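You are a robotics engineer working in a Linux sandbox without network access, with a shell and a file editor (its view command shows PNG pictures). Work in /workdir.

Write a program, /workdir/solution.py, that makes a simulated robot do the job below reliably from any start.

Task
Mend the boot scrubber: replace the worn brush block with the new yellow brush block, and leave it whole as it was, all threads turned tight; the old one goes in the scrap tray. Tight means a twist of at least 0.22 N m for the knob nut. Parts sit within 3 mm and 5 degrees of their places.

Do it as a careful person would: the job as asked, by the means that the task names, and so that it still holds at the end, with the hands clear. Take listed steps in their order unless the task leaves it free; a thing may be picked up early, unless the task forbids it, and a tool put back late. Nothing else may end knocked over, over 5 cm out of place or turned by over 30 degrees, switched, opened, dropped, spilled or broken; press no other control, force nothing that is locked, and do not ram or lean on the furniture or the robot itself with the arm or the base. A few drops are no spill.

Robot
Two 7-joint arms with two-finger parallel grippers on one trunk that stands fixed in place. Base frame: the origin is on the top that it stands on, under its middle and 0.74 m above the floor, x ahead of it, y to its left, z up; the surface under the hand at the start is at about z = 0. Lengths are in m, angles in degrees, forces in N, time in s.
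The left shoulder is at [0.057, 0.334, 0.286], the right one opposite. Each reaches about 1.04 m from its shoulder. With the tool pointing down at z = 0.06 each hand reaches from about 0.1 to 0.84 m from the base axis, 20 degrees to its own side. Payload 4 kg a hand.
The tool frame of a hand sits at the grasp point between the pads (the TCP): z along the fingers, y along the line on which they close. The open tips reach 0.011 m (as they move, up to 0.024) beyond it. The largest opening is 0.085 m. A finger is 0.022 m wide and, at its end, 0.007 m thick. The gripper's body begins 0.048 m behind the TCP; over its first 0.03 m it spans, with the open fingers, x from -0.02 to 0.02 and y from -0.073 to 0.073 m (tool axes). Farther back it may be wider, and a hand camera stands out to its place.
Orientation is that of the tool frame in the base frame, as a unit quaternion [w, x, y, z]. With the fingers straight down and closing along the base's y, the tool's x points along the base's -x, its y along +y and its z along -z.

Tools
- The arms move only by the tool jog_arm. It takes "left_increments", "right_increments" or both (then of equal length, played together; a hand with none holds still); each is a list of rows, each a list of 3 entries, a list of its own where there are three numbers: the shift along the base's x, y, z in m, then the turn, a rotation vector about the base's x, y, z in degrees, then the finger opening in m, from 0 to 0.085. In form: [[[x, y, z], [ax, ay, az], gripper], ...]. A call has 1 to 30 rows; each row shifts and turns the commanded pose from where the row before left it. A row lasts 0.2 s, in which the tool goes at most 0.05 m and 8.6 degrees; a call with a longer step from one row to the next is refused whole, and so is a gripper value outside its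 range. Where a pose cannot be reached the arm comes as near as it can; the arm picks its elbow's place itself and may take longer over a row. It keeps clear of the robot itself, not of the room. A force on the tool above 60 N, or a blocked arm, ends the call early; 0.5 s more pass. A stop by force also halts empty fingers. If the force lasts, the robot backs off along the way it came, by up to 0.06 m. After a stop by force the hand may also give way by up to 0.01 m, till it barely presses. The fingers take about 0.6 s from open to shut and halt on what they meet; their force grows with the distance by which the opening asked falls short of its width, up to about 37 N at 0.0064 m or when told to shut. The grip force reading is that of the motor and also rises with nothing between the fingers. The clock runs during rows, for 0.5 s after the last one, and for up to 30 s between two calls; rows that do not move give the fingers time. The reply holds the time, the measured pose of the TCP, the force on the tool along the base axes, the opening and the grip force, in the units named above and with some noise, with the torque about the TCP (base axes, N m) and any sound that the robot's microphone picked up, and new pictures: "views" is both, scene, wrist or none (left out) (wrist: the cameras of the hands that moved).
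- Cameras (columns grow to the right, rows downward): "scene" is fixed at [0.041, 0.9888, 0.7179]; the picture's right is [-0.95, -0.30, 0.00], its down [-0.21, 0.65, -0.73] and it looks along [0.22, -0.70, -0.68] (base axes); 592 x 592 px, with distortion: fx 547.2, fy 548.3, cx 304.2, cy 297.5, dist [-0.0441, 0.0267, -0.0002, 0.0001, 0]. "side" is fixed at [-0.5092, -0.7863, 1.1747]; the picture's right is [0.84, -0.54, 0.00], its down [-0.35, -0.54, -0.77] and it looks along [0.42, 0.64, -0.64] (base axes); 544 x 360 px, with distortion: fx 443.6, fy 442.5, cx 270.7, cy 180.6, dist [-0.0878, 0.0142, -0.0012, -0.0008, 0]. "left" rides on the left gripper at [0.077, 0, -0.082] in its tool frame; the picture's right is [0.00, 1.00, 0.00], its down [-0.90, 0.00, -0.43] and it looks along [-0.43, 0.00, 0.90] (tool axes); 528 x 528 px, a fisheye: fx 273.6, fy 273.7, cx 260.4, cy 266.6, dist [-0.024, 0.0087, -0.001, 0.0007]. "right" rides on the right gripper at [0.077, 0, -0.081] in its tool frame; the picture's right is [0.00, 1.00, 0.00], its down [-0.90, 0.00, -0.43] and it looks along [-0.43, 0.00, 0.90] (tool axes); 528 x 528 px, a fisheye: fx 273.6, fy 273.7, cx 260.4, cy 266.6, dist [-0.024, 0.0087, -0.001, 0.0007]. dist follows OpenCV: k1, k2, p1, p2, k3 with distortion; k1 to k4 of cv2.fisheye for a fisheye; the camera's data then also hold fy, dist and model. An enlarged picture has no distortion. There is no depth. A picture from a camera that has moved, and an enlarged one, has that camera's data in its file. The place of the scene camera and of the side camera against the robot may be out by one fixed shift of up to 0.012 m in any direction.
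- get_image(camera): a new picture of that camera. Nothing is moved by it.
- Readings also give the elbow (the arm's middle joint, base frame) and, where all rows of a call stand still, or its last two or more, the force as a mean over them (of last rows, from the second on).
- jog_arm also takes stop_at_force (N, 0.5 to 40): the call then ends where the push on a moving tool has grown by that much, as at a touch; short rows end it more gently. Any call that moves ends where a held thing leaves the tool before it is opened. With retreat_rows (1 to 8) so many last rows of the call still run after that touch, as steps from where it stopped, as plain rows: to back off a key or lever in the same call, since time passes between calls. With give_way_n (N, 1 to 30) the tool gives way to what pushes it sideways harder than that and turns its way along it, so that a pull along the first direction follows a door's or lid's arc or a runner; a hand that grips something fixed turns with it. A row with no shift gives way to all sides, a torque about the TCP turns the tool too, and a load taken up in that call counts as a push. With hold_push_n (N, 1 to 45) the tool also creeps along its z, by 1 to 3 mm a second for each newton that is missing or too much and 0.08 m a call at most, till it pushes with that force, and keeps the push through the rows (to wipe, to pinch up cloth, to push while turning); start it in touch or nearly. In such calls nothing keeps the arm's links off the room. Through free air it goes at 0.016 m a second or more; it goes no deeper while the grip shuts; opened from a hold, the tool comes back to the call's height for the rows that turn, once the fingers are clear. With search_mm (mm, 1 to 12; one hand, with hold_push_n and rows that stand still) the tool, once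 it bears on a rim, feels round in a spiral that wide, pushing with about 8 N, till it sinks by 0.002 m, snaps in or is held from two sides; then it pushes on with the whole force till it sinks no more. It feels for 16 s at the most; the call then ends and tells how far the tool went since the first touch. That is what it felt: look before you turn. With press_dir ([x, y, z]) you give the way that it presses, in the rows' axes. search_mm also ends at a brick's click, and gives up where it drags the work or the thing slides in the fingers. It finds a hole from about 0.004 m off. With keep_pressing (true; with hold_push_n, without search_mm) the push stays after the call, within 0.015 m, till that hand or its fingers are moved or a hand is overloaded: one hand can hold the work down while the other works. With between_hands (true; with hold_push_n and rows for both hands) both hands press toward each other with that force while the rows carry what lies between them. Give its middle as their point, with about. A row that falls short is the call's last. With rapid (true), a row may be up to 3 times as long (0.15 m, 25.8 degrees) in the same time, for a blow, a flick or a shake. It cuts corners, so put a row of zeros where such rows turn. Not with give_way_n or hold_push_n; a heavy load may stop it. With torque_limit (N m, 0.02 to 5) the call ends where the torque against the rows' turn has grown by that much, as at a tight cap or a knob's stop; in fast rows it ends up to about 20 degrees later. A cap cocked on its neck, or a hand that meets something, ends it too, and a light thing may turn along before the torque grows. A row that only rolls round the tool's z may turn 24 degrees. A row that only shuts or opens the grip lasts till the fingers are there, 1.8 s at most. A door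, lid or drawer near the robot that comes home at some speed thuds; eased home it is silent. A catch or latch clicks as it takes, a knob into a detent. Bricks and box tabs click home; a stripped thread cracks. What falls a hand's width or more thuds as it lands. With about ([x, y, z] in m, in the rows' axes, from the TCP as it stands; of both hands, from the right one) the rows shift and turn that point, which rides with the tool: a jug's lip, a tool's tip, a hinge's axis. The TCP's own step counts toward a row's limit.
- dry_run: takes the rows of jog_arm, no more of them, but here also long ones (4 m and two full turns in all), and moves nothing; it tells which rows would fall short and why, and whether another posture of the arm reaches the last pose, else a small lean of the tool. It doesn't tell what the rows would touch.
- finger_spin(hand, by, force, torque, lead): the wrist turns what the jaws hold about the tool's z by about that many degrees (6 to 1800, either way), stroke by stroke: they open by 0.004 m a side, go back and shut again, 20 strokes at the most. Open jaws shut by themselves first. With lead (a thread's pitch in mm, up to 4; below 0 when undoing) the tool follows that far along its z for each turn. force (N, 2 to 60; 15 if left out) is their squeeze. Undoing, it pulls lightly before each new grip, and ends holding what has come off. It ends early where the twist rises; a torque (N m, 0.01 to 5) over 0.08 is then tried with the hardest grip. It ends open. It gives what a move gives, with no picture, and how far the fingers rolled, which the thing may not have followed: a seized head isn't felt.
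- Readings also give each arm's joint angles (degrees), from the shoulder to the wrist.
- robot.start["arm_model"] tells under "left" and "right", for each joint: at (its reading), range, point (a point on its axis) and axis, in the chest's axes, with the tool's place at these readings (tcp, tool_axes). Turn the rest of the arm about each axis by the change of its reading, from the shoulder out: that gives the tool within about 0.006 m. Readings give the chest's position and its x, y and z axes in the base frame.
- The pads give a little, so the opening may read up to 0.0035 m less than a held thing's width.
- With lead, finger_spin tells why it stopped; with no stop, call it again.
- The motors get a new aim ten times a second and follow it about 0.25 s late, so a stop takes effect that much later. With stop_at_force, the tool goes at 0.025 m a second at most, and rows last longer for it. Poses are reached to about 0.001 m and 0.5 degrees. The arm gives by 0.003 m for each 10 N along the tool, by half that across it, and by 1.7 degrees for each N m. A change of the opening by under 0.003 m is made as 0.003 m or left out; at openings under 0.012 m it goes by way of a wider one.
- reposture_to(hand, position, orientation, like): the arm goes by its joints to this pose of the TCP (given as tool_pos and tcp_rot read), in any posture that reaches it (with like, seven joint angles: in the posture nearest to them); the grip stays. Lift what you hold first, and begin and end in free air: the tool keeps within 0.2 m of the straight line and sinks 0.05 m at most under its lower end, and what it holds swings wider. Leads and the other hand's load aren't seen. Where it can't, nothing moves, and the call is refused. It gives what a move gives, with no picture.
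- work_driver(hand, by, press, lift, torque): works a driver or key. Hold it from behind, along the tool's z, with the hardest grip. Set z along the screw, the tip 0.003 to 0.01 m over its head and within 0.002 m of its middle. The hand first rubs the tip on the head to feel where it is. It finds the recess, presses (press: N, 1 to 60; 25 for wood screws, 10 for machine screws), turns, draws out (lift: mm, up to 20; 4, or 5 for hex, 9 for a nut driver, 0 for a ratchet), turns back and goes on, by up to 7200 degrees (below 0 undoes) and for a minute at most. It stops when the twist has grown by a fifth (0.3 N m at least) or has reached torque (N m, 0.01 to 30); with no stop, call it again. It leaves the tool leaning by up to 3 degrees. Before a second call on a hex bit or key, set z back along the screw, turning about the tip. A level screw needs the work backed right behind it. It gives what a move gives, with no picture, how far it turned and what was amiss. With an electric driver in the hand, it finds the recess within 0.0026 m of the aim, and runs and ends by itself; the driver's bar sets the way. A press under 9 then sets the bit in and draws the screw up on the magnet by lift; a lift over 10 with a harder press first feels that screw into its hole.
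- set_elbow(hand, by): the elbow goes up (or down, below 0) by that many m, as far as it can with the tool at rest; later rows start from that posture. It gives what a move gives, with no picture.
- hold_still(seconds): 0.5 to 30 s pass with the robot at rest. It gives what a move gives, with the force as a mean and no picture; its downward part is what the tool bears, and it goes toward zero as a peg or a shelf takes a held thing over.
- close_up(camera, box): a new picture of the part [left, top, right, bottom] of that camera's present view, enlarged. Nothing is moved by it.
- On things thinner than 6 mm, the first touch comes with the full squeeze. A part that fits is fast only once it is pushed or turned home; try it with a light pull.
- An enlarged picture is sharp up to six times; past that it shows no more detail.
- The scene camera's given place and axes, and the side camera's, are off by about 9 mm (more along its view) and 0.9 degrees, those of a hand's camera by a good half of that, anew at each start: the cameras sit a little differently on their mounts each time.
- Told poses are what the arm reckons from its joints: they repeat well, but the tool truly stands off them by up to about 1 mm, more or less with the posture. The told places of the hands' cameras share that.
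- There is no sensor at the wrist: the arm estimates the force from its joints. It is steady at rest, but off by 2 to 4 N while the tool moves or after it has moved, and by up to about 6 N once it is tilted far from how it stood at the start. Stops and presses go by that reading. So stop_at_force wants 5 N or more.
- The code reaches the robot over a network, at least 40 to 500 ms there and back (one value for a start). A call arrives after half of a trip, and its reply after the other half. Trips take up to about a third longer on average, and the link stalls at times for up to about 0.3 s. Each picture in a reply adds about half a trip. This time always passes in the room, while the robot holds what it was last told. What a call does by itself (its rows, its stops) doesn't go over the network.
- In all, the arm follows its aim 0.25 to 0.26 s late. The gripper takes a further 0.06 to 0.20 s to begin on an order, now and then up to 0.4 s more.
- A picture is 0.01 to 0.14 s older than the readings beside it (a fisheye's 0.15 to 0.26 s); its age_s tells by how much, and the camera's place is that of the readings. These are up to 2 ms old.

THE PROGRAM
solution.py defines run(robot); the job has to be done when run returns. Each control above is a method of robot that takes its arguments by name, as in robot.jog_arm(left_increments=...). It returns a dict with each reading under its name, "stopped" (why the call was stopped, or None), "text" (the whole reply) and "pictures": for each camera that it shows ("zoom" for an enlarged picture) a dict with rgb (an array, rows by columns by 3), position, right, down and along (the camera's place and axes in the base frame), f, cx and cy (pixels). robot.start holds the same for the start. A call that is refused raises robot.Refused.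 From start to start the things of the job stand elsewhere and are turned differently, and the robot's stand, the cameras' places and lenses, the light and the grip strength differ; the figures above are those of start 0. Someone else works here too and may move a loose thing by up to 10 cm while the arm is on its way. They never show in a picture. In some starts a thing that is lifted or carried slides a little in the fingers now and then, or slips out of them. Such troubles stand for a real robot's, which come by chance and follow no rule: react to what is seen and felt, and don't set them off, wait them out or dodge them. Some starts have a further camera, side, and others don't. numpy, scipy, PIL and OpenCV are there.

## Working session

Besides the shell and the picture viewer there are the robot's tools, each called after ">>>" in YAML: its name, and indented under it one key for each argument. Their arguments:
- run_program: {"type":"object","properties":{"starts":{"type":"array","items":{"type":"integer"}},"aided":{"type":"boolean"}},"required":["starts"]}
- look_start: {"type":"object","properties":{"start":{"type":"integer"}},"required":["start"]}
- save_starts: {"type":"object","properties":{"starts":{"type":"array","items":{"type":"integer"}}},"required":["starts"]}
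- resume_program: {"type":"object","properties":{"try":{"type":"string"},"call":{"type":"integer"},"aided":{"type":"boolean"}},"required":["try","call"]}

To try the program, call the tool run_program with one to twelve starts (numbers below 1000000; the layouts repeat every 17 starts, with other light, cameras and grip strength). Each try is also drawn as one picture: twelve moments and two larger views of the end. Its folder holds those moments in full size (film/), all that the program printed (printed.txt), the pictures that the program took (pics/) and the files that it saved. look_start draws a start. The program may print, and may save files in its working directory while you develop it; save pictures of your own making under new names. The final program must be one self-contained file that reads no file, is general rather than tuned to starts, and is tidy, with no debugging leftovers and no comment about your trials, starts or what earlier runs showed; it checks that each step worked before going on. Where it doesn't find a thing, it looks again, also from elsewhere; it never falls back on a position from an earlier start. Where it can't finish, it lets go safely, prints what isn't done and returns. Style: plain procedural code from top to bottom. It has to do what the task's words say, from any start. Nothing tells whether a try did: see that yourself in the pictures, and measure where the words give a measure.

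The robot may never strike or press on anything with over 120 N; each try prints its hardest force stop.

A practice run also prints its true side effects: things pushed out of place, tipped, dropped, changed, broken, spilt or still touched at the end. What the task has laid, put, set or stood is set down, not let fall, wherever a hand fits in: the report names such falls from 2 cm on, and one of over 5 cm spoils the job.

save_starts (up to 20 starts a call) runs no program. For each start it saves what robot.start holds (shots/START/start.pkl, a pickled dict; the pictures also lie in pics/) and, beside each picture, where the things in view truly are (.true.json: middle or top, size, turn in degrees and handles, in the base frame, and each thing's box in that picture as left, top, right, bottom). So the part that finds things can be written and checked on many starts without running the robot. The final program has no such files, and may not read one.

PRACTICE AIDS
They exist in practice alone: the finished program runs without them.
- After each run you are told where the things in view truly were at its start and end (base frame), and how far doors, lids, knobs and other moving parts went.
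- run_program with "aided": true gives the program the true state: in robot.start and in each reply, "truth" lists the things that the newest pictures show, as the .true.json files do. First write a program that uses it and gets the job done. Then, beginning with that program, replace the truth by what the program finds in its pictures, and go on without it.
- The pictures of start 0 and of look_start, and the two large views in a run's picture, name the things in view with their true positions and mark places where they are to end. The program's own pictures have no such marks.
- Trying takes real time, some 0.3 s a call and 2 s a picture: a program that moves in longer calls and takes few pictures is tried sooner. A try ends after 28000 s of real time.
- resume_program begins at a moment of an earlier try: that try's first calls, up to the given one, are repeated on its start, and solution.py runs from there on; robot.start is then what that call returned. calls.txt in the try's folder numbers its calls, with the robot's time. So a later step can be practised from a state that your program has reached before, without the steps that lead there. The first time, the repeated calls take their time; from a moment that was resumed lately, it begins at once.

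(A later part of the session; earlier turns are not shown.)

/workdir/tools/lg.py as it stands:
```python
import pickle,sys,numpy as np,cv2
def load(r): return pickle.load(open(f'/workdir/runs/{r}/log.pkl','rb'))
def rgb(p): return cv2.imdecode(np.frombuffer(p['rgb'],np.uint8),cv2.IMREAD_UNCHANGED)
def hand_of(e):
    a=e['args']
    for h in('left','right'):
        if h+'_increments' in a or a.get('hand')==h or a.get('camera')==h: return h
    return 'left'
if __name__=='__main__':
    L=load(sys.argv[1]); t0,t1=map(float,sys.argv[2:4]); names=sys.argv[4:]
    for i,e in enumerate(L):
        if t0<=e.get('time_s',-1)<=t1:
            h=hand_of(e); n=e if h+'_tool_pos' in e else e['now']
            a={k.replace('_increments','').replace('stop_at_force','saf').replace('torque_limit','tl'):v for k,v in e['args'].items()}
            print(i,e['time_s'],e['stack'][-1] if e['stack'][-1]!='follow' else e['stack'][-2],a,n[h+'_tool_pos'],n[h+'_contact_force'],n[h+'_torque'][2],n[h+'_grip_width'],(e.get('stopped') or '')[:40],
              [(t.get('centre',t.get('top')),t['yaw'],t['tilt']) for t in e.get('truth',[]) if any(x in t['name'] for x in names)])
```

```bash
cd /workdir && cat src/c_move.py src/d_see.py
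```

```text
# ---------------------------------------------------------------- moving

def steps_through(start, poses, step, turn):
    """Shifts and turns, rounded as the robot rounds them, that lead through the poses; and where each one ends."""
    steps = []
    for pose in poses:
        size = max(np.linalg.norm(pose[:3, 3] - start[:3, 3]) / step, np.linalg.norm(turn_of(pose @ inverse(start))) / turn)
        for left in range(int(np.ceil(size - 0.02)), 0, -1):
            shift = np.round((pose[:3, 3] - start[:3, 3]) / left, 4)
            spin = np.round(turn_of(pose @ inverse(start)) / left, 1)
            start = make_pose(start[:3, 3] + shift, turn_of(make_pose(turn=spin) @ start))
            steps.append((shift.tolist(), spin.tolist(), start))
    return steps


def has_hold(hand, name):
    return abs(now[hand + "_grip_width"] - WIDTH[KIND[name]] + 0.001) < 0.0042


def follow(robot, hand, poses, step=0.03, turn=8.2, **limits):
    """Move through the poses. Returns whether it got to the end; only a move with limits may stop short."""
    steps = steps_through(aim[hand], poses, step, turn)
    for first in range(0, len(steps), 30):
        part = steps[first:first + 30]
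        rows = [[shift, spin, float(jaws[hand])] for shift, spin, _ in part]
        now.update(robot.jog_arm(**{hand + "_increments": rows}, **limits))
        fell_short = "short by" in now["text"]
        aim[hand] = tool_pose(hand) if now["stopped"] or fell_short else part[-1][2]
        if hand in held and not has_hold(hand, held[hand][0]):
            raise Trouble(f"the {held[hand][0]} has slipped")
        if fell_short or now["stopped"] and not limits:
            raise Trouble(f"the {hand} hand stopped: {now['stopped'] or 'out of reach'}")
        if now["stopped"]:
            return False
    return True


def set_jaws(robot, hand, opening):
    jaws[hand] = opening
    now.update(robot.jog_arm(**{hand + "_increments": [[[0, 0, 0], [0, 0, 0], float(opening)]]}))


def lookout(hand, bearing, radius):
    return state_pose(hand, [bearing * SIDE[hand], radius, HIGH, 0, 0, 0, 0])


def rest_pose(hand):
    return lookout(hand, *LOOKOUTS[0])


def is_resting(hand):
    return np.linalg.norm(aim[hand][:3, 3] - rest_pose(hand)[:3, 3]) < 0.02


def go(robot, hand, goal):
    """Rise, go round to a pose, and bring the aim, which stops leave unsure, nearer to what is measured."""
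    poses = route(hand, goal)
    follow(robot, hand, poses[:1], step=0.02)
    follow(robot, hand, poses[1:])
    error = inverse(aim[hand]) @ tool_pose(hand)
    share = 0.4 if np.linalg.norm(error[:3, 3]) < 0.0025 else 1
    aim[hand] = aim[hand] @ make_pose(share * error[:3, 3], share * turn_of(error))


def rest(robot, hand):
    if not is_resting(hand):
        go(robot, hand, rest_pose(hand))


def travel(robot, hand, goal):
    """Take one hand to a pose in free air, with the other one out of its way."""
    rest(robot, HANDS[1 - HANDS.index(hand)])
    go(robot, hand, goal)


def unfold(robot, hand):
    """Bring a raised arm to its rest with the elbow up and the wrist in the middle of its range."""
    pose = rest_pose(hand)
    stretch, upper = arm_shape(hand, pose)
    elbow = np.degrees(np.arccos((stretch ** 2 - UPPER_ARM ** 2 - FOREARM ** 2) / (2 * UPPER_ARM * FOREARM)))
    joints = [-SIDE[hand] * arm_state(hand, pose)[0], upper, 0, elbow, 0, 180 - upper - elbow, 0]
    x, y, z, w = Rotation.from_matrix(pose[:3, :3]).as_quat().tolist()
    now.update(robot.reposture_to(hand=hand, position=pose[:3, 3].tolist(), orientation=[w, x, y, z],
                                  like=[float(angle) for angle in joints]))
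    aim[hand] = tool_pose(hand) if now["stopped"] else pose


def feel(robot, hand, rise, step=0.003, force=9):
    """Go straight up or down till something holds the hand back. Returns whether it went the whole way."""
    end = raised(aim[hand], rise)
    while True:
        before = tool_pose(hand)[2, 3]
        if follow(robot, hand, [end], step=step, stop_at_force=force):
            return True
        aim[hand] = raised(end, aim[hand][2, 3] - end[2, 3])
        if abs(aim[hand][2, 3] - before) < 0.0015:  # The arm's own friction stops it at times, but not twice in one place.
            return False


# ---------------------------------------------------------------- what the things look like

# Convex solids from front to back, each with its own colour and the one round it (None: any other).
# A solid without a colour only hides what lies behind it.
TUFTS = np.vstack([box((-0.067, 0.067), (-0.019, 0.019), (0.018,)), box((-0.068, 0.068), (-0.0205, 0.0205), (0.043,))])
WOOD = box((-0.09, 0.09), (-0.025, 0.025), (0, 0.018))
FIN = np.vstack([box((-0.073, 0.073), (-0.005, 0.005), (0, 0.02)), box((-0.0585, 0.0585), (-0.005, 0.005), (0.046,))])
MODEL = {
    "fingers": [("dark", None, np.vstack([box((-0.0104, 0.0088), (side * 0.0425, side * 0.0485), (0.0093,)),
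                                          box((-0.0106, 0), (side * 0.0425,), (-0.028,))])) for side in (-1, 1)],
    "base": [("green", "bench", box((-0.15, 0.15), (-0.085, 0.085), (0, 0.007)))],
    "tray": [("grey", "bench", box((-0.12, 0.12), (-0.07, 0.07), (0, 0.035)))],
    "nut": [("red", None, drum(0.0165, (0.018, 0.032))), ("brass", None, drum(0.0105, (0, 0.018)))],
    "frame": [(None, None, FIN)]
    + [("grey", None, box((end * 0.073, end * 0.089), (-0.066, 0.066), (0, 0.004))) for end in (-1, 1)]
    + [("grey", None, box((end * 0.089, end * 0.138), (-0.016, 0.016), (0, 0.004))) for end in (-1, 1)],
    "new block": [("tufts", None, TUFTS)],
    "worn block": [("brown", "clear", WOOD)],
    "block": [(None, None, TUFTS * [1.03, 1.1, 1]), ("wood", "green", WOOD)],
}
KEPT = flat(0, -SEAT_Y, SEAT_Z)     # the block that stays, in the frame of the scrubber's base
MODEL["open base"] = [(inside, outside, apply(KEPT, solid)) for inside, outside, solid in MODEL["block"]] + MODEL["base"]

# How far a fit may shift and turn a thing along and about its own axes; 0 holds one fixed.
FIXED = (0, 0, 0, 0, 0, 0)
LYING = (0.04, 0.04, 0.001, 0, 0, 20)
SLIDING = (0.01, 0.004, 0.004, 0, 5, 1)
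ENOUGH = 0.3    # the share of an outline that has to meet an edge
IN_HAND = {"block": 0.6, "frame": 0.55, "nut": 0.48}    # the same for a thing in the fingers


# ---------------------------------------------------------------- pictures

def told_camera(picture):
    return np.vstack([np.transpose([picture[key] for key in ("right", "down", "along", "position")]), [0, 0, 0, 1]])


def make_view(hand, picture):
    return {"hand": hand, "tool": told_camera(picture) @ inverse(told_mount[hand]), "rgb": np.float32(picture["rgb"]),
            "focal": np.array([picture["f"], picture["fy"]]), "middle": np.array([picture["cx"], picture["cy"]]),
            "dist": np.array(picture["dist"]), "blind": finger_solids(now[hand + "_grip_width"])}


def look(robot, hand):
    return make_view(hand, robot.get_image(camera=hand)["pictures"][hand])


def with_blind(view, solids):
    """A copy of a view in which other solids, given in the tool's frame, hide parts of the picture."""
    return {"blind": solids, **{key: view[key] for key in ("hand", "tool", "rgb", "focal", "middle", "dist")}}


def camera_pose(view):
    return view["tool"] @ mount[view["hand"]]


def project(view, points, camera=None):
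    """The pixels at which points show in a fisheye picture."""
    local = apply(inverse(camera_pose(view) if camera is None else camera), points)
    radius = np.hypot(local[..., 0], local[..., 1]) + 1e-12
    angle = np.minimum(np.arctan2(radius, local[..., 2]), 1.5)
    bent = angle * (1 + sum(k * angle ** (2 * power) for power, k in enumerate(view["dist"], 1)))
    return local[..., :2] * (bent / radius)[..., None] * view["focal"] + view["middle"]


def sample(image, pixels):
    """The values of an image at a grid of pixels; 0 outside it."""
    return cv2.remap(np.float32(image), np.float32(pixels), None, cv2.INTER_LINEAR)


def finger_solids(opening):
    """Solids in the tool's frame that cover the fingers and their links."""
    half, tips, solids = opening / 2, finger_tips(opening), []
    for side in (-1, 1):
        pad = box((-0.013, 0.013), (side * (half - 0.001), side * (half + 0.010)), (tips - 0.04, tips + 0.001))
        link = box((-0.02, 0.02), (side * (half + 0.003), side * (half + 0.034)), (tips - 0.06, tips - 0.045))
        root = box((-0.022, 0.022), (side * half, side * 0.073), (-0.08, -0.055))
        solids += [np.vstack([pad, link]), np.vstack([link, root])]
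    return solids


def clear_of_hand(view):
    """Which pixels lie in the fisheye's circle and are not hidden by the gripper."""
    hidden = np.ones(view["rgb"].shape[:2], np.uint8)
    cv2.circle(hidden, np.int32(view["middle"]).tolist(), int(1.04 * view["focal"][0]), 0, -1)
    hidden[int(view["middle"][1] + 0.53 * view["focal"][1]):] = 1
    for solid in view["blind"]:
        cv2.fillConvexPoly(hidden, cv2.convexHull(np.int32(project(view, apply(view["tool"], solid)))), 1)
    return hidden == 0


def chroma(view):
    """Red and blue against green, and green itself, as logarithms."""
    levels = np.log(cv2.GaussianBlur(view["rgb"], (0, 0), 1.0) + 4)
    return levels[..., 0] - levels[..., 1], levels[..., 2] - levels[..., 1], levels[..., 1]


def learn_bench_colour(view):
    """All colours are judged against the commonest one on the bench between the two arms."""
    pixels = project(view, grid(np.arange(-0.1, 0.26, 0.003), np.arange(-0.26, 0.26, 0.003)))
    seen = sample(clear_of_hand(view), pixels) > 0.9
    tones = np.stack([sample(layer, pixels)[seen] for layer in chroma(view)], -1)
    centre = max(tones[::50], key=lambda tone: (np.abs(tones - tone) < [0.015, 0.02, 0.25]).all(1).sum())
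    bench_colour[view["hand"]] = np.median(tones[(np.abs(tones - centre) < [0.03, 0.04, 0.3]).all(1)], 0)


def colour(view, name):
    """The mask of the pixels that have a colour."""
    if name not in view:
        red, blue, light = (layer - bench for layer, bench in zip(chroma(view), bench_colour[view["hand"]]))
        green, clear = -red - 0.7 * blue, clear_of_hand(view)
        masks = {"bench": (np.abs(red) < 0.045) & (np.abs(blue) < 0.06) & (light > -0.9),
                 "green": (green > 0.06) & (red < -0.12) & (blue > -0.15) & (light < 0),
                 "red": (red > 0.28) & (blue > -0.15) & (light > -2.6),
                 "yellow": (blue < -0.35) & (red > -0.03) & (red < 0.27) & (light > -1.7),
                 "wood": (np.abs(red - 0.03) < 0.09) & (np.abs(blue + 0.1) < 0.18) & (light > -1.5),
                 "grey": (blue > 0.1) & (blue < 0.42) & (np.abs(green) < 0.06) & (light > -1.3),
                 "brass": (blue < -0.22) & (red > -0.03) & (red < 0.4) & (light > -2.4),
                 "brown": (red > -0.06) & (red < 0.28) & (blue > -0.3) & (blue < 0.13) & (light < -0.35),
                 "dark": light < -0.45, "clear": True}
        dull = (blue < -0.13) & (red > -0.06) & (red < 0.27) & (light < -0.3) & (light > -1.7)
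        tufts = ndimage.binary_propagation(cv2.medianBlur(np.uint8(masks["yellow"]), 3), mask=dull)
        masks["tufts"] = cv2.morphologyEx(np.uint8(tufts), cv2.MORPH_CLOSE,
                                          cv2.getStructuringElement(cv2.MORPH_ELLIPSE, (17, 17))) > 0
        view.update({key: mask & clear for key, mask in masks.items()})
    return view[name]


def from_above(views, name, points):
    """For a grid of points, the share of the pictures in which each has a colour; steep looks count most."""
    total, weights = 0, 0
    for view in views:
        pixels, ray = project(view, points), camera_pose(view)[:3, 3] - points
        steepness = (ray[..., 2] / np.linalg.norm(ray, axis=-1)) ** 4
        total += steepness * sample(colour(view, name), pixels)
        weights += steepness * sample(colour(view, "clear"), pixels)
    return total / (weights + 1e-3)


# ---------------------------------------------------------------- fitting outlines

def outline(view, pose, solid):
    """Points on the silhouette of a convex solid: in its own frame, as pixels, and the outward normals there."""
    rays = apply(pose, solid) - camera_pose(view)[:3, 3]
    ring = solid[cv2.convexHull(np.float32(rays[:, :2] / np.minimum(rays[:, 2:], -0.001)), returnPoints=False).ravel()]
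    sides = np.roll(ring, -1, 0) - ring
    lengths = np.linalg.norm(sides, axis=1)
    marks = np.arange(0, lengths.sum() - 1e-6, 0.007 * np.linalg.norm(rays, axis=1).mean())
    on = np.searchsorted(np.cumsum(lengths), marks)
    tangents = sides[on] / lengths[on, None]
    points = ring[on] + tangents * (marks - (np.cumsum(lengths) - lengths)[on])[:, None]
    pixels = project(view, apply(pose, points))
    along = project(view, apply(pose, points + 1e-4 * tangents)) - pixels
    return points, pixels, along[:, ::-1] * [-1, 1] / (np.linalg.norm(along, axis=1, keepdims=True) + 1e-12)


def edges(view, pose, model, reach):
    """The picture's edges near a model's outline: model points, edge pixels, normals; and all normals in sight."""
    found, uncovered = [], np.uint8(colour(view, "clear"))
    steps = np.arange(-reach - 2.5, reach + 2.6, 0.5)
    for inside, outside, solid in model:
        points, pixels, normals = outline(view, pose, solid)
        lines = pixels[:, None] + steps[:, None] * normals[:, None]
        clear = sample(uncovered, lines) > 0.5
        cv2.fillPoly(uncovered, [np.int32(pixels)], 0)
        if inside is None:
            continue
        within = sample(colour(view, inside), lines) > 0.5
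        beyond = clear & (sample(colour(view, outside), lines) > 0.5 if outside else ~within)
        if inside == "tufts":  # Bristles have no sharp edge of their own.
            shades = sample(cv2.GaussianBlur(100.0 * colour(view, inside), (0, 0), 1.5), lines)[..., None]
        else:
            shades = sample(view["rgb"], lines)
        slope = np.linalg.norm(shades[:, 4:] - shades[:, :-4], axis=2)
        before, peak, after = slope[:, 2:-4], slope[:, 3:-3], slope[:, 4:-2]
        merit = peak * (within[:, :-10] & beyond[:, 10:] & (peak >= before) & (peak > after))
        best = np.arange(len(points)), (merit * (1 - 0.5 * np.abs(steps[5:-5]) / reach)).argmax(1)
        good = merit[best] > 6
        bend = np.minimum(before - 2 * peak + after, -1e-6)
        shift = steps[5:-5][best[1]] + 0.25 * ((before - after) / bend)[best]
        found.append((points[good], (pixels + shift[:, None] * normals)[good], normals[good],
                      normals[clear[:, len(steps) // 2 + 5]]))
    return [np.vstack(part) for part in zip(*found)]


def softened(errors, scale):
    return np.sign(errors) * scale * np.sqrt(np.log1p((errors / scale) ** 2))


def fit(model, pose, views, freedom, mount_freedom=FIXED, reaches=(12, 8, 4, 2)):
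    """Move a model till its outline lies on the pictures' edges.

    With mount_freedom the camera's mount is corrected as well. Returns the pose and the share of the
    outline in sight that met an edge, for the direction in which that share is least.
    """
    spread, values = np.array([*freedom, *mount_freedom], float), np.zeros(12)
    hand, free = views[0]["hand"], spread > 0
    first_pose, first_mount = pose, mount[hand]

    def unpack(scaled):
        values[free] = scaled * spread[free]
        return first_pose @ make_pose(values[:3], values[3:6]), make_pose(values[6:9], values[9:]) @ first_mount

    def misses(scaled):
        thing, camera = unpack(scaled)
        return np.concatenate([
            ((project(view, apply(thing, points), view["tool"] @ camera if view["hand"] == hand else None) - pixels)
             * normals).sum(1) for view, (points, pixels, normals, _) in zip(views, matches)])

    scaled = np.zeros(free.sum())
    for reach in reaches:
        matches = [edges(view, pose, model, reach) for view in views]
        pull = 0.15 * np.sqrt(sum(len(match[0]) for match in matches) + 1)
        scaled = least_squares(lambda x: np.concatenate([softened(misses(x), reach / 4), pull * x]), scaled,
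                               max_nfev=15).x
        pose, mount[hand] = unpack(scaled)
    met = np.vstack([match[2] for match in matches])[np.abs(misses(scaled)) < 1.5]
    in_sight = np.vstack([match[3] for match in matches])
    return pose, np.linalg.eigvals(inverse(in_sight.T @ in_sight + 2 * np.eye(2)) @ met.T @ met).real.min()


def explained(model, pose, views):
    """How many more pixels inside a model's silhouette have the right colour than the wrong one."""
    count = 0
    for view in views:
        drawn = np.zeros(view["rgb"].shape[:2], np.uint8)
        for number in range(len(model), 0, -1):
            cv2.fillPoly(drawn, [np.int32(16 * outline(view, pose, model[number - 1][2])[1])], number, shift=4)
        for number, (inside, _, _) in enumerate(model, 1):
            count += 2 * colour(view, inside)[drawn == number].sum() - colour(view, "clear")[drawn == number].sum()
    return count
```

```bash
cd /workdir && cat src/e_find.py src/z_dev.py
```

```text
# ---------------------------------------------------------------- finding things

def models_of(name):
    """The models by which a thing may show. A block's wood shows well, but only on the green plate."""
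    keys = {"base": ("base", "open base"), "block": ("block", name)}.get(KIND[name], (KIND[name],))
    return [MODEL[key] for key in keys]


def only_for(name, view):
    """A view without the parts that the hand's load hides or in which a thing of the same colour shows."""
    hiding = []
    load, grip = held.get(view["hand"], (name, None))
    if load != name:
        hiding += [apply(inverse(grip), solid) for _, _, solid in MODEL[KIND[load]]]
    if name == "new block":
        hiding.append(apply(inverse(view["tool"]) @ things["base"] @ KEPT, TUFTS * [1.1, 1.3, 1.05]))
    if name in NUTS:
        other = things[NUTS[1 - NUTS.index(name)]]
        hiding.append(apply(inverse(view["tool"]) @ other, drum(0.021, (0, 0.034))))
    return with_blind(view, view["blind"] + hiding) if hiding else view


def note(name, pose):
    """Keep a thing's new pose. What is on the scrubber moves with it."""
    if name == "base":
        for part in fitted:
            things[part] = pose @ inverse(things["base"]) @ things[part]
    things[name] = flat(*pose[:3, 3]) if name in NUTS else pose


def track(name, view, guess=None):
    """Measure a thing that lies about where it was, or is guessed to be. Returns whether it showed there."""
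    guess, view = things[name] if guess is None else guess, only_for(name, view)
    pose, share = max((fit(model, guess, [view], LYING) for model in models_of(name)), key=lambda found: found[1])
    if share > ENOUGH:
        note(name, level(pose, guess[2, 3]))
    return share > ENOUGH


def likely_poses(model, views, region):
    """The places in a region of the map at which a model's colour has its shape, the likeliest first."""
    shade = next(inside for inside, _, _ in model if inside)
    solids = [solid for inside, _, solid in model if inside == shade]
    half = int(np.abs(np.vstack(solids)).max() * 1.2 / CELL) + 6
    window = tuple(slice(max(0, span.min() - half), span.max() + half) for span in np.nonzero(region))
    xs, ys = MAP_X[window[0]], MAP_Y[window[1]]
    seen = from_above(views, shade, grid(xs, ys, np.vstack(solids)[:, 2].mean()))
    yaws, scores = np.arange(0, 180, 3), []
    for yaw in yaws:
        shape = np.zeros((2 * half + 1, 2 * half + 1), np.float32)
        for solid in solids:
            corners = np.int32(16 * (apply(flat(yaw=yaw), solid)[:, 1::-1] / CELL + half))
            cv2.fillConvexPoly(shape, cv2.convexHull(corners), 1, shift=4)
        rim = cv2.dilate(shape, np.ones((11, 11))) - cv2.dilate(shape, np.ones((3, 3)))
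        scores.append(cv2.filter2D(seen, -1, shape / shape.sum() - 0.7 * rim / rim.sum()))
    best, poses = np.max(scores, 0) * region[window], []
    while best.max() > 0.1 and len(poses) < 3:
        row, column = np.unravel_index(best.argmax(), best.shape)
        poses.append(flat(xs[row], ys[column], 0, yaws[np.argmax([score[row, column] for score in scores])]))
        best[np.hypot(*np.meshgrid(ys - ys[column], xs - xs[row])) < 0.04] = 0
    return poses


def search(name, views, radius=2.0):
    """Look for a thing on the bench, within a radius of where it was. Returns whether it showed."""
    was = things.get(name, flat())
    near = np.linalg.norm(grid(MAP_X, MAP_Y)[..., :2] - was[:2, 3], axis=2) < radius
    region = near & room["bench"] & (room["to tall"] >= min(CELL, room["to tall"].max()))
    model = MODEL.get(name) or MODEL[KIND[name]]
    for guess in likely_poses(model, [only_for(name, view) for view in views], region) if region.any() else ():
        guess = guess @ flat(yaw=180 * differ(guess, was, np.inf, 90))
        if any(track(name, view, guess) for view in sorted(views, key=lambda view: apart(camera_pose(view), guess))[:2]):
            fitted.discard(name)
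            return True
    return False


def shows(name, view, radius):
    """Whether a thing shows where it was, or within a radius of there."""
    if name in fitted and not shows("base", view, radius):
        return False
    return track(name, view) or search(name, [view], radius)


def see_load(view):
    """Measure how a hand's load sits in the fingers, in which it may have slid. Returns whether it showed."""
    name, grip = held[view["hand"]]
    kind, view = KIND[name], only_for(name, view)
    pads = flat(z=finger_tips(WIDTH[kind]) - 0.01)
    slides = itertools.product((0, -0.007, 0.007, -0.014, 0.014), (0, 0.007), (0, -8, 8, -20, 20))
    pose, share = None, 0
    for x, z, pitch in slides:
        guess = view["tool"] @ pads @ make_pose((x, 0, z), (0, pitch, 0)) @ inverse(grip @ pads)
        found = fit(MODEL[kind], guess, [view], SLIDING)
        if found[1] > share + 0.03:
            pose, share = found
        if share > IN_HAND[kind] + 0.1:
            break
    if share > IN_HAND[kind]:
        held[view["hand"]] = (name, inverse(pose) @ view["tool"])
    return share > IN_HAND[kind]


def find(robot, hand, name):
    """Find a thing from where the hand is, or else from high above the bench. Returns whether the hand stayed."""
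    if shows(name, look(robot, hand), 0.16):
        return True
    if aim[hand][2, 3] < 0.12:
        follow(robot, hand, [overhead(hand, raised(aim[hand], -0.03))])
        if shows(name, look(robot, hand), 0.16):
            return True
    places = [(one, lookout(one, *place)) for one in HANDS for place in LOOKOUTS + MORE_LOOKOUTS]
    places.sort(key=lambda place: apart(place[1], things[name]) + 0.15 * (place[0] != hand))
    for number, (one, pose) in enumerate(places[:10]):
        travel(robot, one, pose)
        if shows(name, look(robot, one), 0.2 + 0.1 * number):
            return False
    raise Trouble(f"the {name} is not to be seen")


def calibrate(views):
    """Measure where a hand's camera sits from the tips of the open fingers."""
    upright = [dict(with_blind(view, []), tool=DOWN) for view in views]
    if fit(MODEL["fingers"], DOWN, upright, FIXED, (0.025, 0.025, 0.025, 0, 0, 3), (24, 14, 8, 4, 2))[1] < 0.1:
        raise Trouble(f"the {views[0]['hand']} camera does not show its fingers")


def map_bench(views):
    """Mark where the bench is bare in any picture, and the outline of its top."""
    points = grid(MAP_X, MAP_Y)
    bare = np.any([sample(colour(view, "bench"), project(view, points)) > 0.5 for view in views], 0)
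    patches, _ = ndimage.label(ndimage.binary_opening(bare, iterations=2))
    sizes = np.bincount(patches.ravel())
    sizes[0] = 0
    near_main = ndimage.binary_dilation(patches == sizes.argmax(), iterations=int(0.2 / CELL))
    room["bare"] = np.isin(patches, [n for n in np.unique(patches[near_main]) if sizes[n] * CELL ** 2 > 0.004])
    outline_cells = cv2.convexHull(np.argwhere(room["bare"])[:, ::-1].astype(np.int32))
    room["bench"] = cv2.fillConvexPoly(np.zeros(bare.shape, np.uint8), outline_cells, 1) > 0


def map_strangers(views):
    """Map the distances from what does not belong to the job. What is pale among it counts as tall."""
    points = grid(MAP_X, MAP_Y)
    ours = low_gap(points.reshape(-1, 3)).reshape(points.shape[:2]) < 0.008
    foreign = ndimage.binary_opening(~room["bare"] & ~ours, iterations=3, border_value=1)
    feet = [np.hypot(*(points[..., :2] - foot[:2]).T).T < 0.08 for foot in (*shoulder.values(), (0, 0))]
    standing = foreign & room["bench"] & ~np.any(feet, 0)
    pale = standing & (from_above(views, "grey", points) > 0.3)
    tall = ndimage.binary_opening(ndimage.binary_closing(pale, iterations=4), iterations=8)
    tall = ndimage.binary_dilation(tall, iterations=8, mask=standing)
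    room["to foreign"] = ndimage.distance_transform_edt(~foreign) * CELL
    room["to tall"] = ndimage.distance_transform_edt(~tall) * CELL


def read_bench(views):
    """Find the things of the job in pictures from above. Returns whether all of them showed."""
    map_bench(views)
    if not search("base", views):
        return False
    for hand in HANDS:
        own = [view for view in views if view["hand"] == hand]
        fit(MODEL["base"], things["base"], own, LYING, (0, 0, 0, 2, 2, 0))
        calibrate(own)
    seat = grid(np.linspace(-0.05, 0.05, 20), np.linspace(-0.012, 0.012, 8), 0.036)
    yellow = [from_above(views, "tufts", apply(pose, seat)).mean()
              for pose in (place_of("worn block"), things["base"] @ KEPT)]
    if yellow[0] > yellow[1]:
        things["base"] = things["base"] @ flat(yaw=180)
    return abs(yellow[0] - yellow[1]) > 0.3 and search("tray", views) and search("new block", views)


def survey(robot):
    """Look the bench over with both hands' cameras."""
    views = []
    for places in (LOOKOUTS, MORE_LOOKOUTS):
        for hand in HANDS:
            for place in places:
                travel(robot, hand, lookout(hand, *place))
                views.append(look(robot, hand))
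            learn_bench_colour(views[-1])
            calibrate(views[-len(places):])
        if read_bench(views):
            fitted.update([*NUTS, "frame", "worn block"])
            things.update({name: place_of(name) for name in fitted})
            map_strangers(views)
            return
    raise Trouble("the scrubber, the tray and the new block are not all to be seen")


LOG={'label':'','calls':[]}
_run=run
class _Spy:
    def __init__(s,r): s.r=r; s.start=r.start; s.Refused=r.Refused
    def __getattr__(s,n):
        f=getattr(s.r,n)
        def g(**k):
            import traceback
            r=f(**k)
            e={a:b for a,b in r.items() if a not in('pictures','text')}
            e['stack']=[x.name for x in traceback.extract_stack()[:-1] if x.name!='w'][-7:]
            e['call']=n; e['label']=e['stack'][-2]+' '+LOG['label']; e['args']={a:(b if 'incr' not in a else len(b)) for a,b in k.items()}
            e['extra']=[l for l in r['text'].split('\n') if not l.startswith(('left_','right_','chest','time_s','left joints','right joints'))]
            if r.get('pictures'):
                e['now']={a:b for a,b in now.items() if a.startswith(('left_','right_','time_s'))}
                e['things']=dict(things); e['held']=dict(held); e['aim']=dict(aim); e['fitted']=set(fitted)
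                e['mount']=dict(mount); e['told_mount']=dict(told_mount); e['bench_colour']=dict(bench_colour)
                e['pics']={c:{a:(b if a!='rgb' else cv2.imencode('.png',b)[1].tobytes()) for a,b in p.items()} for c,p in r['pictures'].items()}
            else: e['aim']=dict(aim)
            LOG['calls'].append(e)
            return {a:b for a,b in r.items() if a!='truth'}
        return g
def _trace(name,show):
    f=globals()[name]
    def w(*a,**k):
        n=[x for x in a if isinstance(x,str) and x in KIND]
        if n and name in('reach_round',): LOG['label']=n[0]
        r=f(*a,**k)
        s=show(r,*a)
        if s: print('#%d %.0fs %s %s'%(len(LOG['calls'])-1,now['time_s'],name,s))
        return r
    globals()[name]=w
def run(robot):
    import pickle,io,contextlib,traceback
    out=io.StringIO(); Q=[]
    _trace('fit',lambda r,*a:Q.append(round(float(r[1]),2)))
    _trace('track',lambda r,n,*a:'%s %s %s'%(n,r,Q[-1]) if not r else '')
    _trace('search',lambda r,n,*a:'%s %s %s'%(n,r,Q[-2:]))
    _trace('see_load',lambda r,v:'%s q%s grip %s pitch %.1f'%(r,Q[-1],(held[v['hand']][1][:3,3]*1000).round(1),tilt_of(v['tool']@inverse(held[v['hand']][1]))))
    _trace('touch_down',lambda r,*a:'%.1f'%(r*1000))
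    _trace('comes_off',lambda r,*a:str(r))
    _trace('turn_tight',lambda r,rb,n,s:n)
    _trace('reach_round',lambda r,rb,h,n,g:'%s %s %s'%(n,h,arm_state(h,aim[h])[[1,3,5]].round(2).tolist()))
    try:
        with contextlib.redirect_stdout(out): _run(_Spy(robot))
    except Exception:
        out.write(traceback.format_exc())
        raise
    finally:
        pickle.dump(LOG['calls'],open('log.pkl','wb')); open('out.txt','w').write(out.getvalue()); pickle.dump(room,open('room.pkl','wb'))
        print(out.getvalue().strip().split('\n')[-1][:150])
```

```bash
cd /workdir && cat src/f_job.py; cat tools/mk.sh tools/ed.py tools/off.py
```

```text
# ---------------------------------------------------------------- taking and putting

def come_over(robot, hand, name, pose):
    """Go to a pose above a thing, and see that the thing is still as it was planned for."""
    planned = things[name]
    travel(robot, hand, pose)
    if not find(robot, hand, name) or differ(planned, things[name], 0.015, 8):
        raise Trouble(f"the {name} is not where it was")


def reach_round(robot, hand, name, grip):
    """Bring the open fingers round a thing, with a look from high up and one from close by."""
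    kind = KIND[name]
    jaws[hand] = WIDE
    come_over(robot, hand, name, overhead(hand, things[name] @ grip))
    jaws[hand], seen, clear = OPENING[kind], things[name], SIZE[kind][2] - PAD_Z[kind] + 0.018
    follow(robot, hand, [raised(seen @ grip, clear + 0.006)])
    if not track(name, look(robot, hand)) or differ(seen, things[name], 0.007, 4):
        raise Trouble(f"the {name} has moved")
    follow(robot, hand, [raised(things[name] @ grip, clear)])
    feel(robot, hand, -clear, step=0.004)
    if tool_pose(hand)[2, 3] - (things[name] @ grip)[2, 3] > 0.005:
        raise Trouble(f"the fingers do not get round the {name}")


def shut_on(robot, hand, name):
    set_jaws(robot, hand, 0)
    if not has_hold(hand, name):
        raise Trouble(f"the fingers have no hold of the {name}")


def lift(robot, hand, name):
    """Lift what the fingers have shut on clear of its guides."""
    pose = things[name]
    if name in NUTS:
        pose = flat(*pose[:3, 3], yaw_of(tool_pose(hand)))
    held[hand] = (name, inverse(pose) @ tool_pose(hand))
    if not feel(robot, hand, 0.022, step=0.005, force=14):
        feel(robot, hand, -0.022)
        del held[hand]
        raise Trouble(f"the {name} is caught")
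    fitted.discard(name)


def take(robot, name, goals=()):
    """Take a thing up. Returns the hand that holds it."""
    hand, grip = way_to_take(name, goals)
    reach_round(robot, hand, name, grip)
    shut_on(robot, hand, name)
    lift(robot, hand, name)
    return hand


def touch_down(robot, hand, z):
    """Lower the load till it bears. Returns how far above a height its underside then is."""
    def height():
        return (tool_pose(hand) @ inverse(held[hand][1]))[2, 3] - z

    feel(robot, hand, -height() - 0.014, step=0.0025)
    return height()


def release(robot, hand, z):
    """Open the fingers round the load, which rests at a height, go up and see where it lies."""
    name, grip = held.pop(hand)
    note(name, level(tool_pose(hand) @ inverse(grip), z))
    set_jaws(robot, hand, OPENING[KIND[name]])
    above = overhead(hand, aim[hand])
    follow(robot, hand, [raised(aim[hand], 0.055)], step=0.012)
    jaws[hand] = WIDE
    follow(robot, hand, [above])
    find(robot, hand, name)


def set_aside(robot, hand, for_both=False):
    """Set the load down level on a bare part of the bench."""
    name, grip = held[hand]
    spot = free_spot(name, hand, grip, for_both)
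    travel(robot, hand, raised(spot @ grip, 0.025))
    if KIND[name] != "block" and see_load(look(robot, hand)) and strain(hand, spot @ held[hand][1]) < np.inf:
        follow(robot, hand, [raised(spot @ held[hand][1], 0.02)], step=0.005)
    touch_down(robot, hand, 0)
    release(robot, hand, 0)


def bring(robot, name, onto, places):
    """Carry a thing over one of some places, given in another's frame; by way of the bench if one grip will not do.

    Returns the hand and the place.
    """
    hand = take(robot, name, [things[onto] @ place for place in places])
    poses = [things[onto] @ place @ held[hand][1] for place in places]
    strains = [column_strain(hand, pose, HOVER[KIND[name]]) for pose in poses]
    if min(strains) == np.inf:
        set_aside(robot, hand, for_both=True)
        raise Trouble(f"the {name} needs another grip")
    best = int(np.argmin(strains))
    come_over(robot, hand, onto, raised(poses[best], HOVER[KIND[name]]))
    return hand, places[best]


def steer(robot, hand, place):
    """Bring the load down to just over its guides, measuring it and the scrubber in the same pictures."""
    name = held[hand][0]
    for height in (0.024, 0.015, 0.009, 0.004):
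        view = look(robot, hand)
        if not (track("base", view) & see_load(view)) and height < 0.01:
            raise Trouble(f"the {name} does not show clearly over the scrubber")
        if strain(hand, things["base"] @ place @ held[hand][1]) == np.inf:
            raise Trouble(f"the {name} sits askew in the fingers")
        target = raised(things["base"] @ place @ held[hand][1], MOUTH[KIND[name]] + height)
        follow(robot, hand, [target @ inverse(view["tool"]) @ aim[hand]], step=0.004, turn=3)


def fit_on(robot, name):
    """Put a part in its place on the scrubber; a nut on the start of its thread."""
    kind = KIND[name]
    own = inverse(things["base"]) @ raised(place_of(name), THREAD * (kind == "nut"))
    turns = range(0, 360, {"block": 180, "frame": 360, "nut": 30}[kind])
    hand, place = bring(robot, name, "base", [own @ flat(yaw=turn) for turn in turns])
    for _ in range(3):
        steer(robot, hand, place)
        if touch_down(robot, hand, place[2, 3]) < min(0.006, MOUTH[kind] * 0.55):
            break
        feel(robot, hand, 0.03, step=0.005, force=14)
    else:
        raise Trouble(f"the {name} does not go into its place")
    fitted.add(name)
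    release(robot, hand, place[2, 3])
    if differ(things[name], things["base"] @ place, 0.003, 360 if kind == "nut" else 3):
        raise Trouble(f"the {name} does not sit in its place")


# ---------------------------------------------------------------- turning nuts

def stroke_yaw(sweep):
    hand, _, low, high = sweep
    return wrap(yaw_of(aim[hand]) - (low + high) / 2) + (low + high) / 2


def swing(robot, name, sweep, to, turn=20, push=0.0, **limits):
    """Turn the hand about a nut to a yaw; if it grips the nut, it follows the thread. Returns how far it turned."""
    hand, lean = sweep[:2]
    yaw, lead, turn = stroke_yaw(sweep), LEAD * (jaws[hand] == 0), min(turn, 8) if lean else turn
    angles = np.linspace(0, to - yaw, int(np.ceil(abs(to - yaw) / turn)) + 1)
    follow(robot, hand, [raised(things[name], lead * angle - push) @ grip_on("nut", yaw + angle, lean) for angle in angles],
           turn=turn + 0.1, **limits)
    turned = stroke_yaw(sweep) - yaw
    things[name] = level(things[name], np.clip(things[name][2, 3] + lead * turned, NUT_Z, NUT_Z + THREAD))
    return abs(turned)


def reach_nut(robot, name):
    """Bring open fingers round a nut on its stud. Returns the sweep in which they will turn it."""
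    sweep = hand, lean, low, high = sector(name)
    reach_round(robot, hand, name, grip_on("nut", (low + high) / 2, lean))
    if apart(things[name], place_of(name)) > 0.005:
        fitted.discard(name)
        raise Trouble(f"the {name} is not on its stud")
    return sweep


def regrip(robot, name, sweep, yaw):
    """Open the fingers, centre them on the nut anew, and grip it at a yaw."""
    hand = sweep[0]
    if jaws[hand] == 0:
        set_jaws(robot, hand, OPENING["nut"])
    if not track(name, look(robot, hand)):
        raise Trouble(f"the {name} is not between the fingers")
    swing(robot, name, sweep, yaw)
    shut_on(robot, hand, name)


def leave_nut(robot, hand):
    set_jaws(robot, hand, OPENING["nut"])
    follow(robot, hand, [raised(aim[hand], 0.04)], step=0.012)


def comes_off(robot, hand):
    """Try a gripped nut with a light pull."""
    before, height = aim[hand], tool_pose(hand)[2, 3]
    follow(robot, hand, [raised(before, 0.004)], step=0.002)
    rise = tool_pose(hand)[2, 3] - height
    follow(robot, hand, [before], step=0.002)
    return rise > 0.0026


def unscrew(robot, name):
    """Undo a nut and lift it off its stud. Returns the hand that holds it."""
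    sweep = hand, _, low, high = reach_nut(robot, name)
    for _ in range(int(2 * THREAD / LEAD / (high - low))):
        regrip(robot, name, sweep, low)
        swing(robot, name, sweep, high, torque_limit=0.9)
        if things[name][2, 3] > NUT_Z + THREAD - 0.0001 and comes_off(robot, hand):
            lift(robot, hand, name)
            return hand
    raise Trouble(f"the {name} does not come off")


def run_down(robot, name, sweep):
    """Turn a nut down till it is a good half turn short of the frame, and see that its thread has taken."""
    hand, _, low, high = sweep
    for _ in range(int(2 * THREAD / LEAD / (high - low))):
        left = (things[name][2, 3] - NUT_Z) / LEAD - 220
        if left < 10:
            break
        regrip(robot, name, sweep, high)
        swing(robot, name, sweep, max(low, high - left), push=0.0025 * (left > 1400), torque_limit=0.5)
    if jaws[hand] == 0 and comes_off(robot, hand):
        things[name] = level(things[name], NUT_Z + THREAD)
        raise Trouble(f"the thread of the {name} has not taken")


def turn_tight(robot, name, sweep):
    """Turn a nut slowly till the twist rises, then in small steps till it stays high."""
    hand, _, low, high = sweep
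    turned = 0
    while turned < 1080:
        regrip(robot, name, sweep, high)
        turned += swing(robot, name, sweep, low, turn=5, torque_limit=0.35)
        twists = []
        while len(twists) < 12 and stroke_yaw(sweep) > low:
            turned += swing(robot, name, sweep, stroke_yaw(sweep) - 3)
            twists.append(now[hand + "_torque"][2])
            if sum(twists[-3:]) >= 3 * TIGHT:
                return
    raise Trouble(f"the {name} does not get tight")


# ---------------------------------------------------------------- the job

def take_off(robot, name):
    set_aside(robot, unscrew(robot, name) if name in NUTS and name in fitted else take(robot, name))


def scrap(robot, name):
    hand, _ = bring(robot, name, "tray", [flat(z=TRAY_FLOOR, yaw=turn) for turn in (0, 180)])
    if touch_down(robot, hand, TRAY_FLOOR) > 0.022:
        raise Trouble(f"the {name} does not reach the tray's floor")
    release(robot, hand, TRAY_FLOOR)
    corners = apply(inverse(things["tray"]) @ things[name], WOOD)
    if (np.abs(corners[:, :2]) > np.array(SIZE["tray"][:2]) / 2).any():
        raise Trouble(f"the {name} is not in the tray")


def screw_on(robot, name):
    """Screw a nut on loosely. One that is tight while the other is far off would lever the frame up."""
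    if name not in fitted or apart(things[name], place_of(name)) > 0.003:
        fit_on(robot, name)
    sweep = hand, _, low, high = reach_nut(robot, name)
    run_down(robot, name, sweep)
    if fitted.issuperset(NUTS):
        turn_tight(robot, name, sweep)
        regrip(robot, name, sweep, max(low, min(stroke_yaw(sweep), high - 70)))
        swing(robot, name, sweep, min(high, stroke_yaw(sweep) + 70), turn=8)
    leave_nut(robot, hand)


def tighten(robot, name):
    sweep = reach_nut(robot, name)
    turn_tight(robot, name, sweep)
    leave_nut(robot, sweep[0])


def let_go(robot, hand):
    """Empty a hand safely: set its load down on the bench, or open it where it is; then raise it."""
    if hand in held:
        set_jaws(robot, hand, 0)
        if now[hand + "_grip_width"] > 0.003:
            fitted.discard(held[hand][0])
            feel(robot, hand, 0.02, step=0.005, force=14)
            set_aside(robot, hand)
        else:
            name, grip = held.pop(hand)
            if name not in fitted:
                note(name, level(tool_pose(hand) @ inverse(grip), 0))
    if jaws[hand] == 0:
        set_jaws(robot, hand, min(WIDE, now[hand + "_grip_width"] + 0.013))
    follow(robot, hand, [raised(aim[hand], max(0.0, 0.09 - aim[hand][2, 3]))], step=0.012)


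def stand_back(robot):
    for hand in HANDS:
        let_go(robot, hand)
    for hand in HANDS:
        if not is_resting(hand):
            rest(robot, hand)
            unfold(robot, hand)


JOB = [("take off the", take_off, "first nut"), ("take off the", take_off, "second nut"),
       ("take off the", take_off, "frame"), ("scrap the", scrap, "worn block"),
       ("fit the", fit_on, "new block"), ("fit the", fit_on, "frame"),
       ("screw on the", screw_on, "second nut"), ("screw on the", screw_on, "first nut"),
       ("tighten the", tighten, "second nut"), ("tighten the", tighten, "first nut"),
       ("check the", tighten, "second nut")]


def attempt(robot, step, *details):
    """Do a step, starting it afresh with empty hands where it goes wrong. Returns whether it worked."""
    for number in range(ATTEMPTS):
        try:
            if number:
                stand_back(robot)
            step(robot, *details)
            return True
        except (Trouble, robot.Refused) as trouble:
            print(f"At {now['time_s']:.0f} s: {trouble}.")
    return False


def run(robot):
    now.update(robot.start)
    room["to tall"] = np.zeros((len(MAP_X), len(MAP_Y)))
    for hand in HANDS:
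        aim[hand], jaws[hand] = tool_pose(hand), WIDE
        shoulder[hand] = np.array([*now["arm_model"][hand]["point"][0][:2], 0]) + now["chest position"]
        told_mount[hand] = mount[hand] = inverse(tool_pose(hand)) @ told_camera(now["pictures"][hand])
    for hand in HANDS:
        follow(robot, hand, [raised(aim[hand], max(0.0, HIGH - aim[hand][2, 3]))])
        unfold(robot, hand)
    left = list(JOB)
    if attempt(robot, survey):
        while left and attempt(robot, *left[0][1:]):
            left.pop(0)
    attempt(robot, stand_back)
    print("Not done: " + "; ".join(f"{words} {name}" for words, _, name in left) if left else "The scrubber is mended.")


cd /workdir/src; cat [a-w]_*.py $([ "$1" = final ] || echo z_dev.py) | python3 -c "import sys;print(sys.stdin.read().rstrip())" > ../solution.py; cd ..; python3 -m pyflakes solution.py 2>/dev/null | head; python3 -c "import solution"; wc -l solution.py
def sub(p,old,new):
    p='/workdir/src/'+p; s=open(p).read(); assert s.count(old)==1,(p,s.count(old),old[:60]); open(p,'w').write(s.replace(old,new))
def func(p,name,new):
    "replace (or delete) a top-level function"
    import re
    p='/workdir/src/'+p; s=open(p).read()
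    m=re.search(r'^def %s\(.*?\n\n\n(?=\S|\Z)'%name,s,re.S|re.M); assert m,name
    open(p,'w').write(s[:m.start()]+(new.strip('\n')+'\n\n\n' if new else '')+s[m.end():])
# offline use of the vision code on logged pictures
import sys; sys.path.insert(0,'/workdir/tools')
from lg import *
import glob
for f in sorted(glob.glob('/workdir/src/[a-w]_*.py')): exec(compile(open(f).read(),f,'exec'),globals())
np.set_printoptions(suppress=True,precision=2,linewidth=170)
def views_of(run):
    L=load(run); V=[]
    told_mount.clear()
    for h in HANDS: shoulder[h]=np.array([0.06,0.33*SIDE[h],0.2858])
    for i,e in enumerate(L):
        if 'pics' in e:
            h=hand_of(e); now.update(e['now']); p=dict(e['pics'][h]); p['rgb']=rgb(p)
            if h not in told_mount: told_mount[h]=mount[h]=e.get('told_mount',{}).get(h,inverse(tool_pose(h))@told_camera(p))
            v=make_view(h,p); v['rgb']=p['rgb'] if False else v['rgb']; v.update(label=e['label'],truth=e.get('truth'),things=e['things'],held=e['held'],i=i,t=now['time_s'],stack=e['stack'],logmount=e.get('mount'),fitted=e['fitted']); V.append(v)
    for h in HANDS: learn_bench_colour(min([v for v in V if v['hand']==h][:5],key=lambda v:np.linalg.norm(v['tool'][:2,3]-[0.2,0])))
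    return V
def forget(V):
    for v in V:
        for k in ('bench','green','red','yellow','wood','grey','blue','dark','clear','brass'): v.pop(k,None)
def true_of(v,label,near,h):
    c=[t for t in v['truth'] if t['name']==label]
    if not c: return None
    t=min(c,key=lambda t:np.linalg.norm(np.array(t.get('centre',t.get('top'))[:2])-near[:2,3])); c=t.get('centre',t.get('top'))
    return flat(c[0],c[1],c[2]-h/2 if h else 0,yaw_of(near)+wrap(t['yaw']-yaw_of(near),180)*('nut' not in label))
def draw(v,items,sc=2,crop=None,reach=3):
    im=cv2.resize(np.uint8(v['rgb'][...,::-1]),None,fx=sc,fy=sc,interpolation=cv2.INTER_CUBIC); allp=[]
    for model,pose in items:
        for ins,out,solids in model:
            _,px,n=outline(v,pose,solids); allp.append(px)
            for p in px: cv2.circle(im,np.int32((p+.5)*sc).tolist(),1,(255,255,0),-1)
        if reach:
          for p in edges(v,pose,model,reach)[1]: cv2.circle(im,np.int32((p+.5)*sc).tolist(),1,(255,0,255),-1)
    if crop:
        c=np.clip(np.vstack(allp),0,527); c=(c.min(0)+c.max(0))/2*sc
        im=cv2.getRectSubPix(im,crop,(float(int(c[0]))+.5,float(int(c[1]))+.5))
    cv2.putText(im,str(v.get('i'))+' '+v.get('label',''),(3,12),0,0.42,(0,255,255),1)
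    return im
def classes(v):
    im=np.uint8(v['rgb'][...,::-1]*0.5)
    for n,c in (('wood',(0,90,160)),('bench',(140,180,210)),('grey',(255,255,255)),('green',(0,200,0)),('red',(0,0,255)),('yellow',(0,255,255)),('blue',(255,0,0))): im[colour(v,n)]=c
    im[~colour(v,'clear')]+=np.uint8([60,0,60])
    return im
def sheet(ims,nc,out='/workdir/view/a.png',sc=1):
    ims=[cv2.resize(i,None,fx=sc,fy=sc,interpolation=cv2.INTER_AREA) for i in ims]
    while len(ims)%nc: ims.append(np.zeros_like(ims[0]))
    cv2.imwrite(out,np.vstack([np.hstack(ims[i:i+nc]) for i in range(0,len(ims),nc)]))
def cal_views(run):
    V=views_of(run); things.clear(); fitted.clear(); held.clear(); S=V[:8]
    for h in HANDS: calibrate([v for v in S if v['hand']==h])
    ok=read_bench(S)
    return V,ok
_L={}
def at(run,i):
    "restore the program's state at call i; returns the view of the last picture up to there"
    if run not in _L: _L.clear(); _L[run]=load(run); room.update(pickle.load(open(f'/workdir/runs/{run}/room.pkl','rb')))
    L=_L[run]; j=max(k for k in range(i+1) if 'pics' in L[k]); e=L[j]
    for h in HANDS: shoulder[h]=np.array([0.058,0.333*SIDE[h],0.2858]); jaws[h]=WIDE
    for n in ('things','held','aim','fitted','mount','told_mount','bench_colour','now'): globals()[n].clear(); globals()[n].update(e[n])
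    h=hand_of(e); p=dict(e['pics'][h]); p['rgb']=rgb(p); v=make_view(h,p); v.update(truth=e.get('truth'),i=j,label=e['label'])
    return v
LAB={'first nut':'knob nut','second nut':'knob nut','frame':'clamp frame','worn block':'worn brush block','new block':'yellow brush block','base':'scrubber base','tray':'scrap tray'}
```

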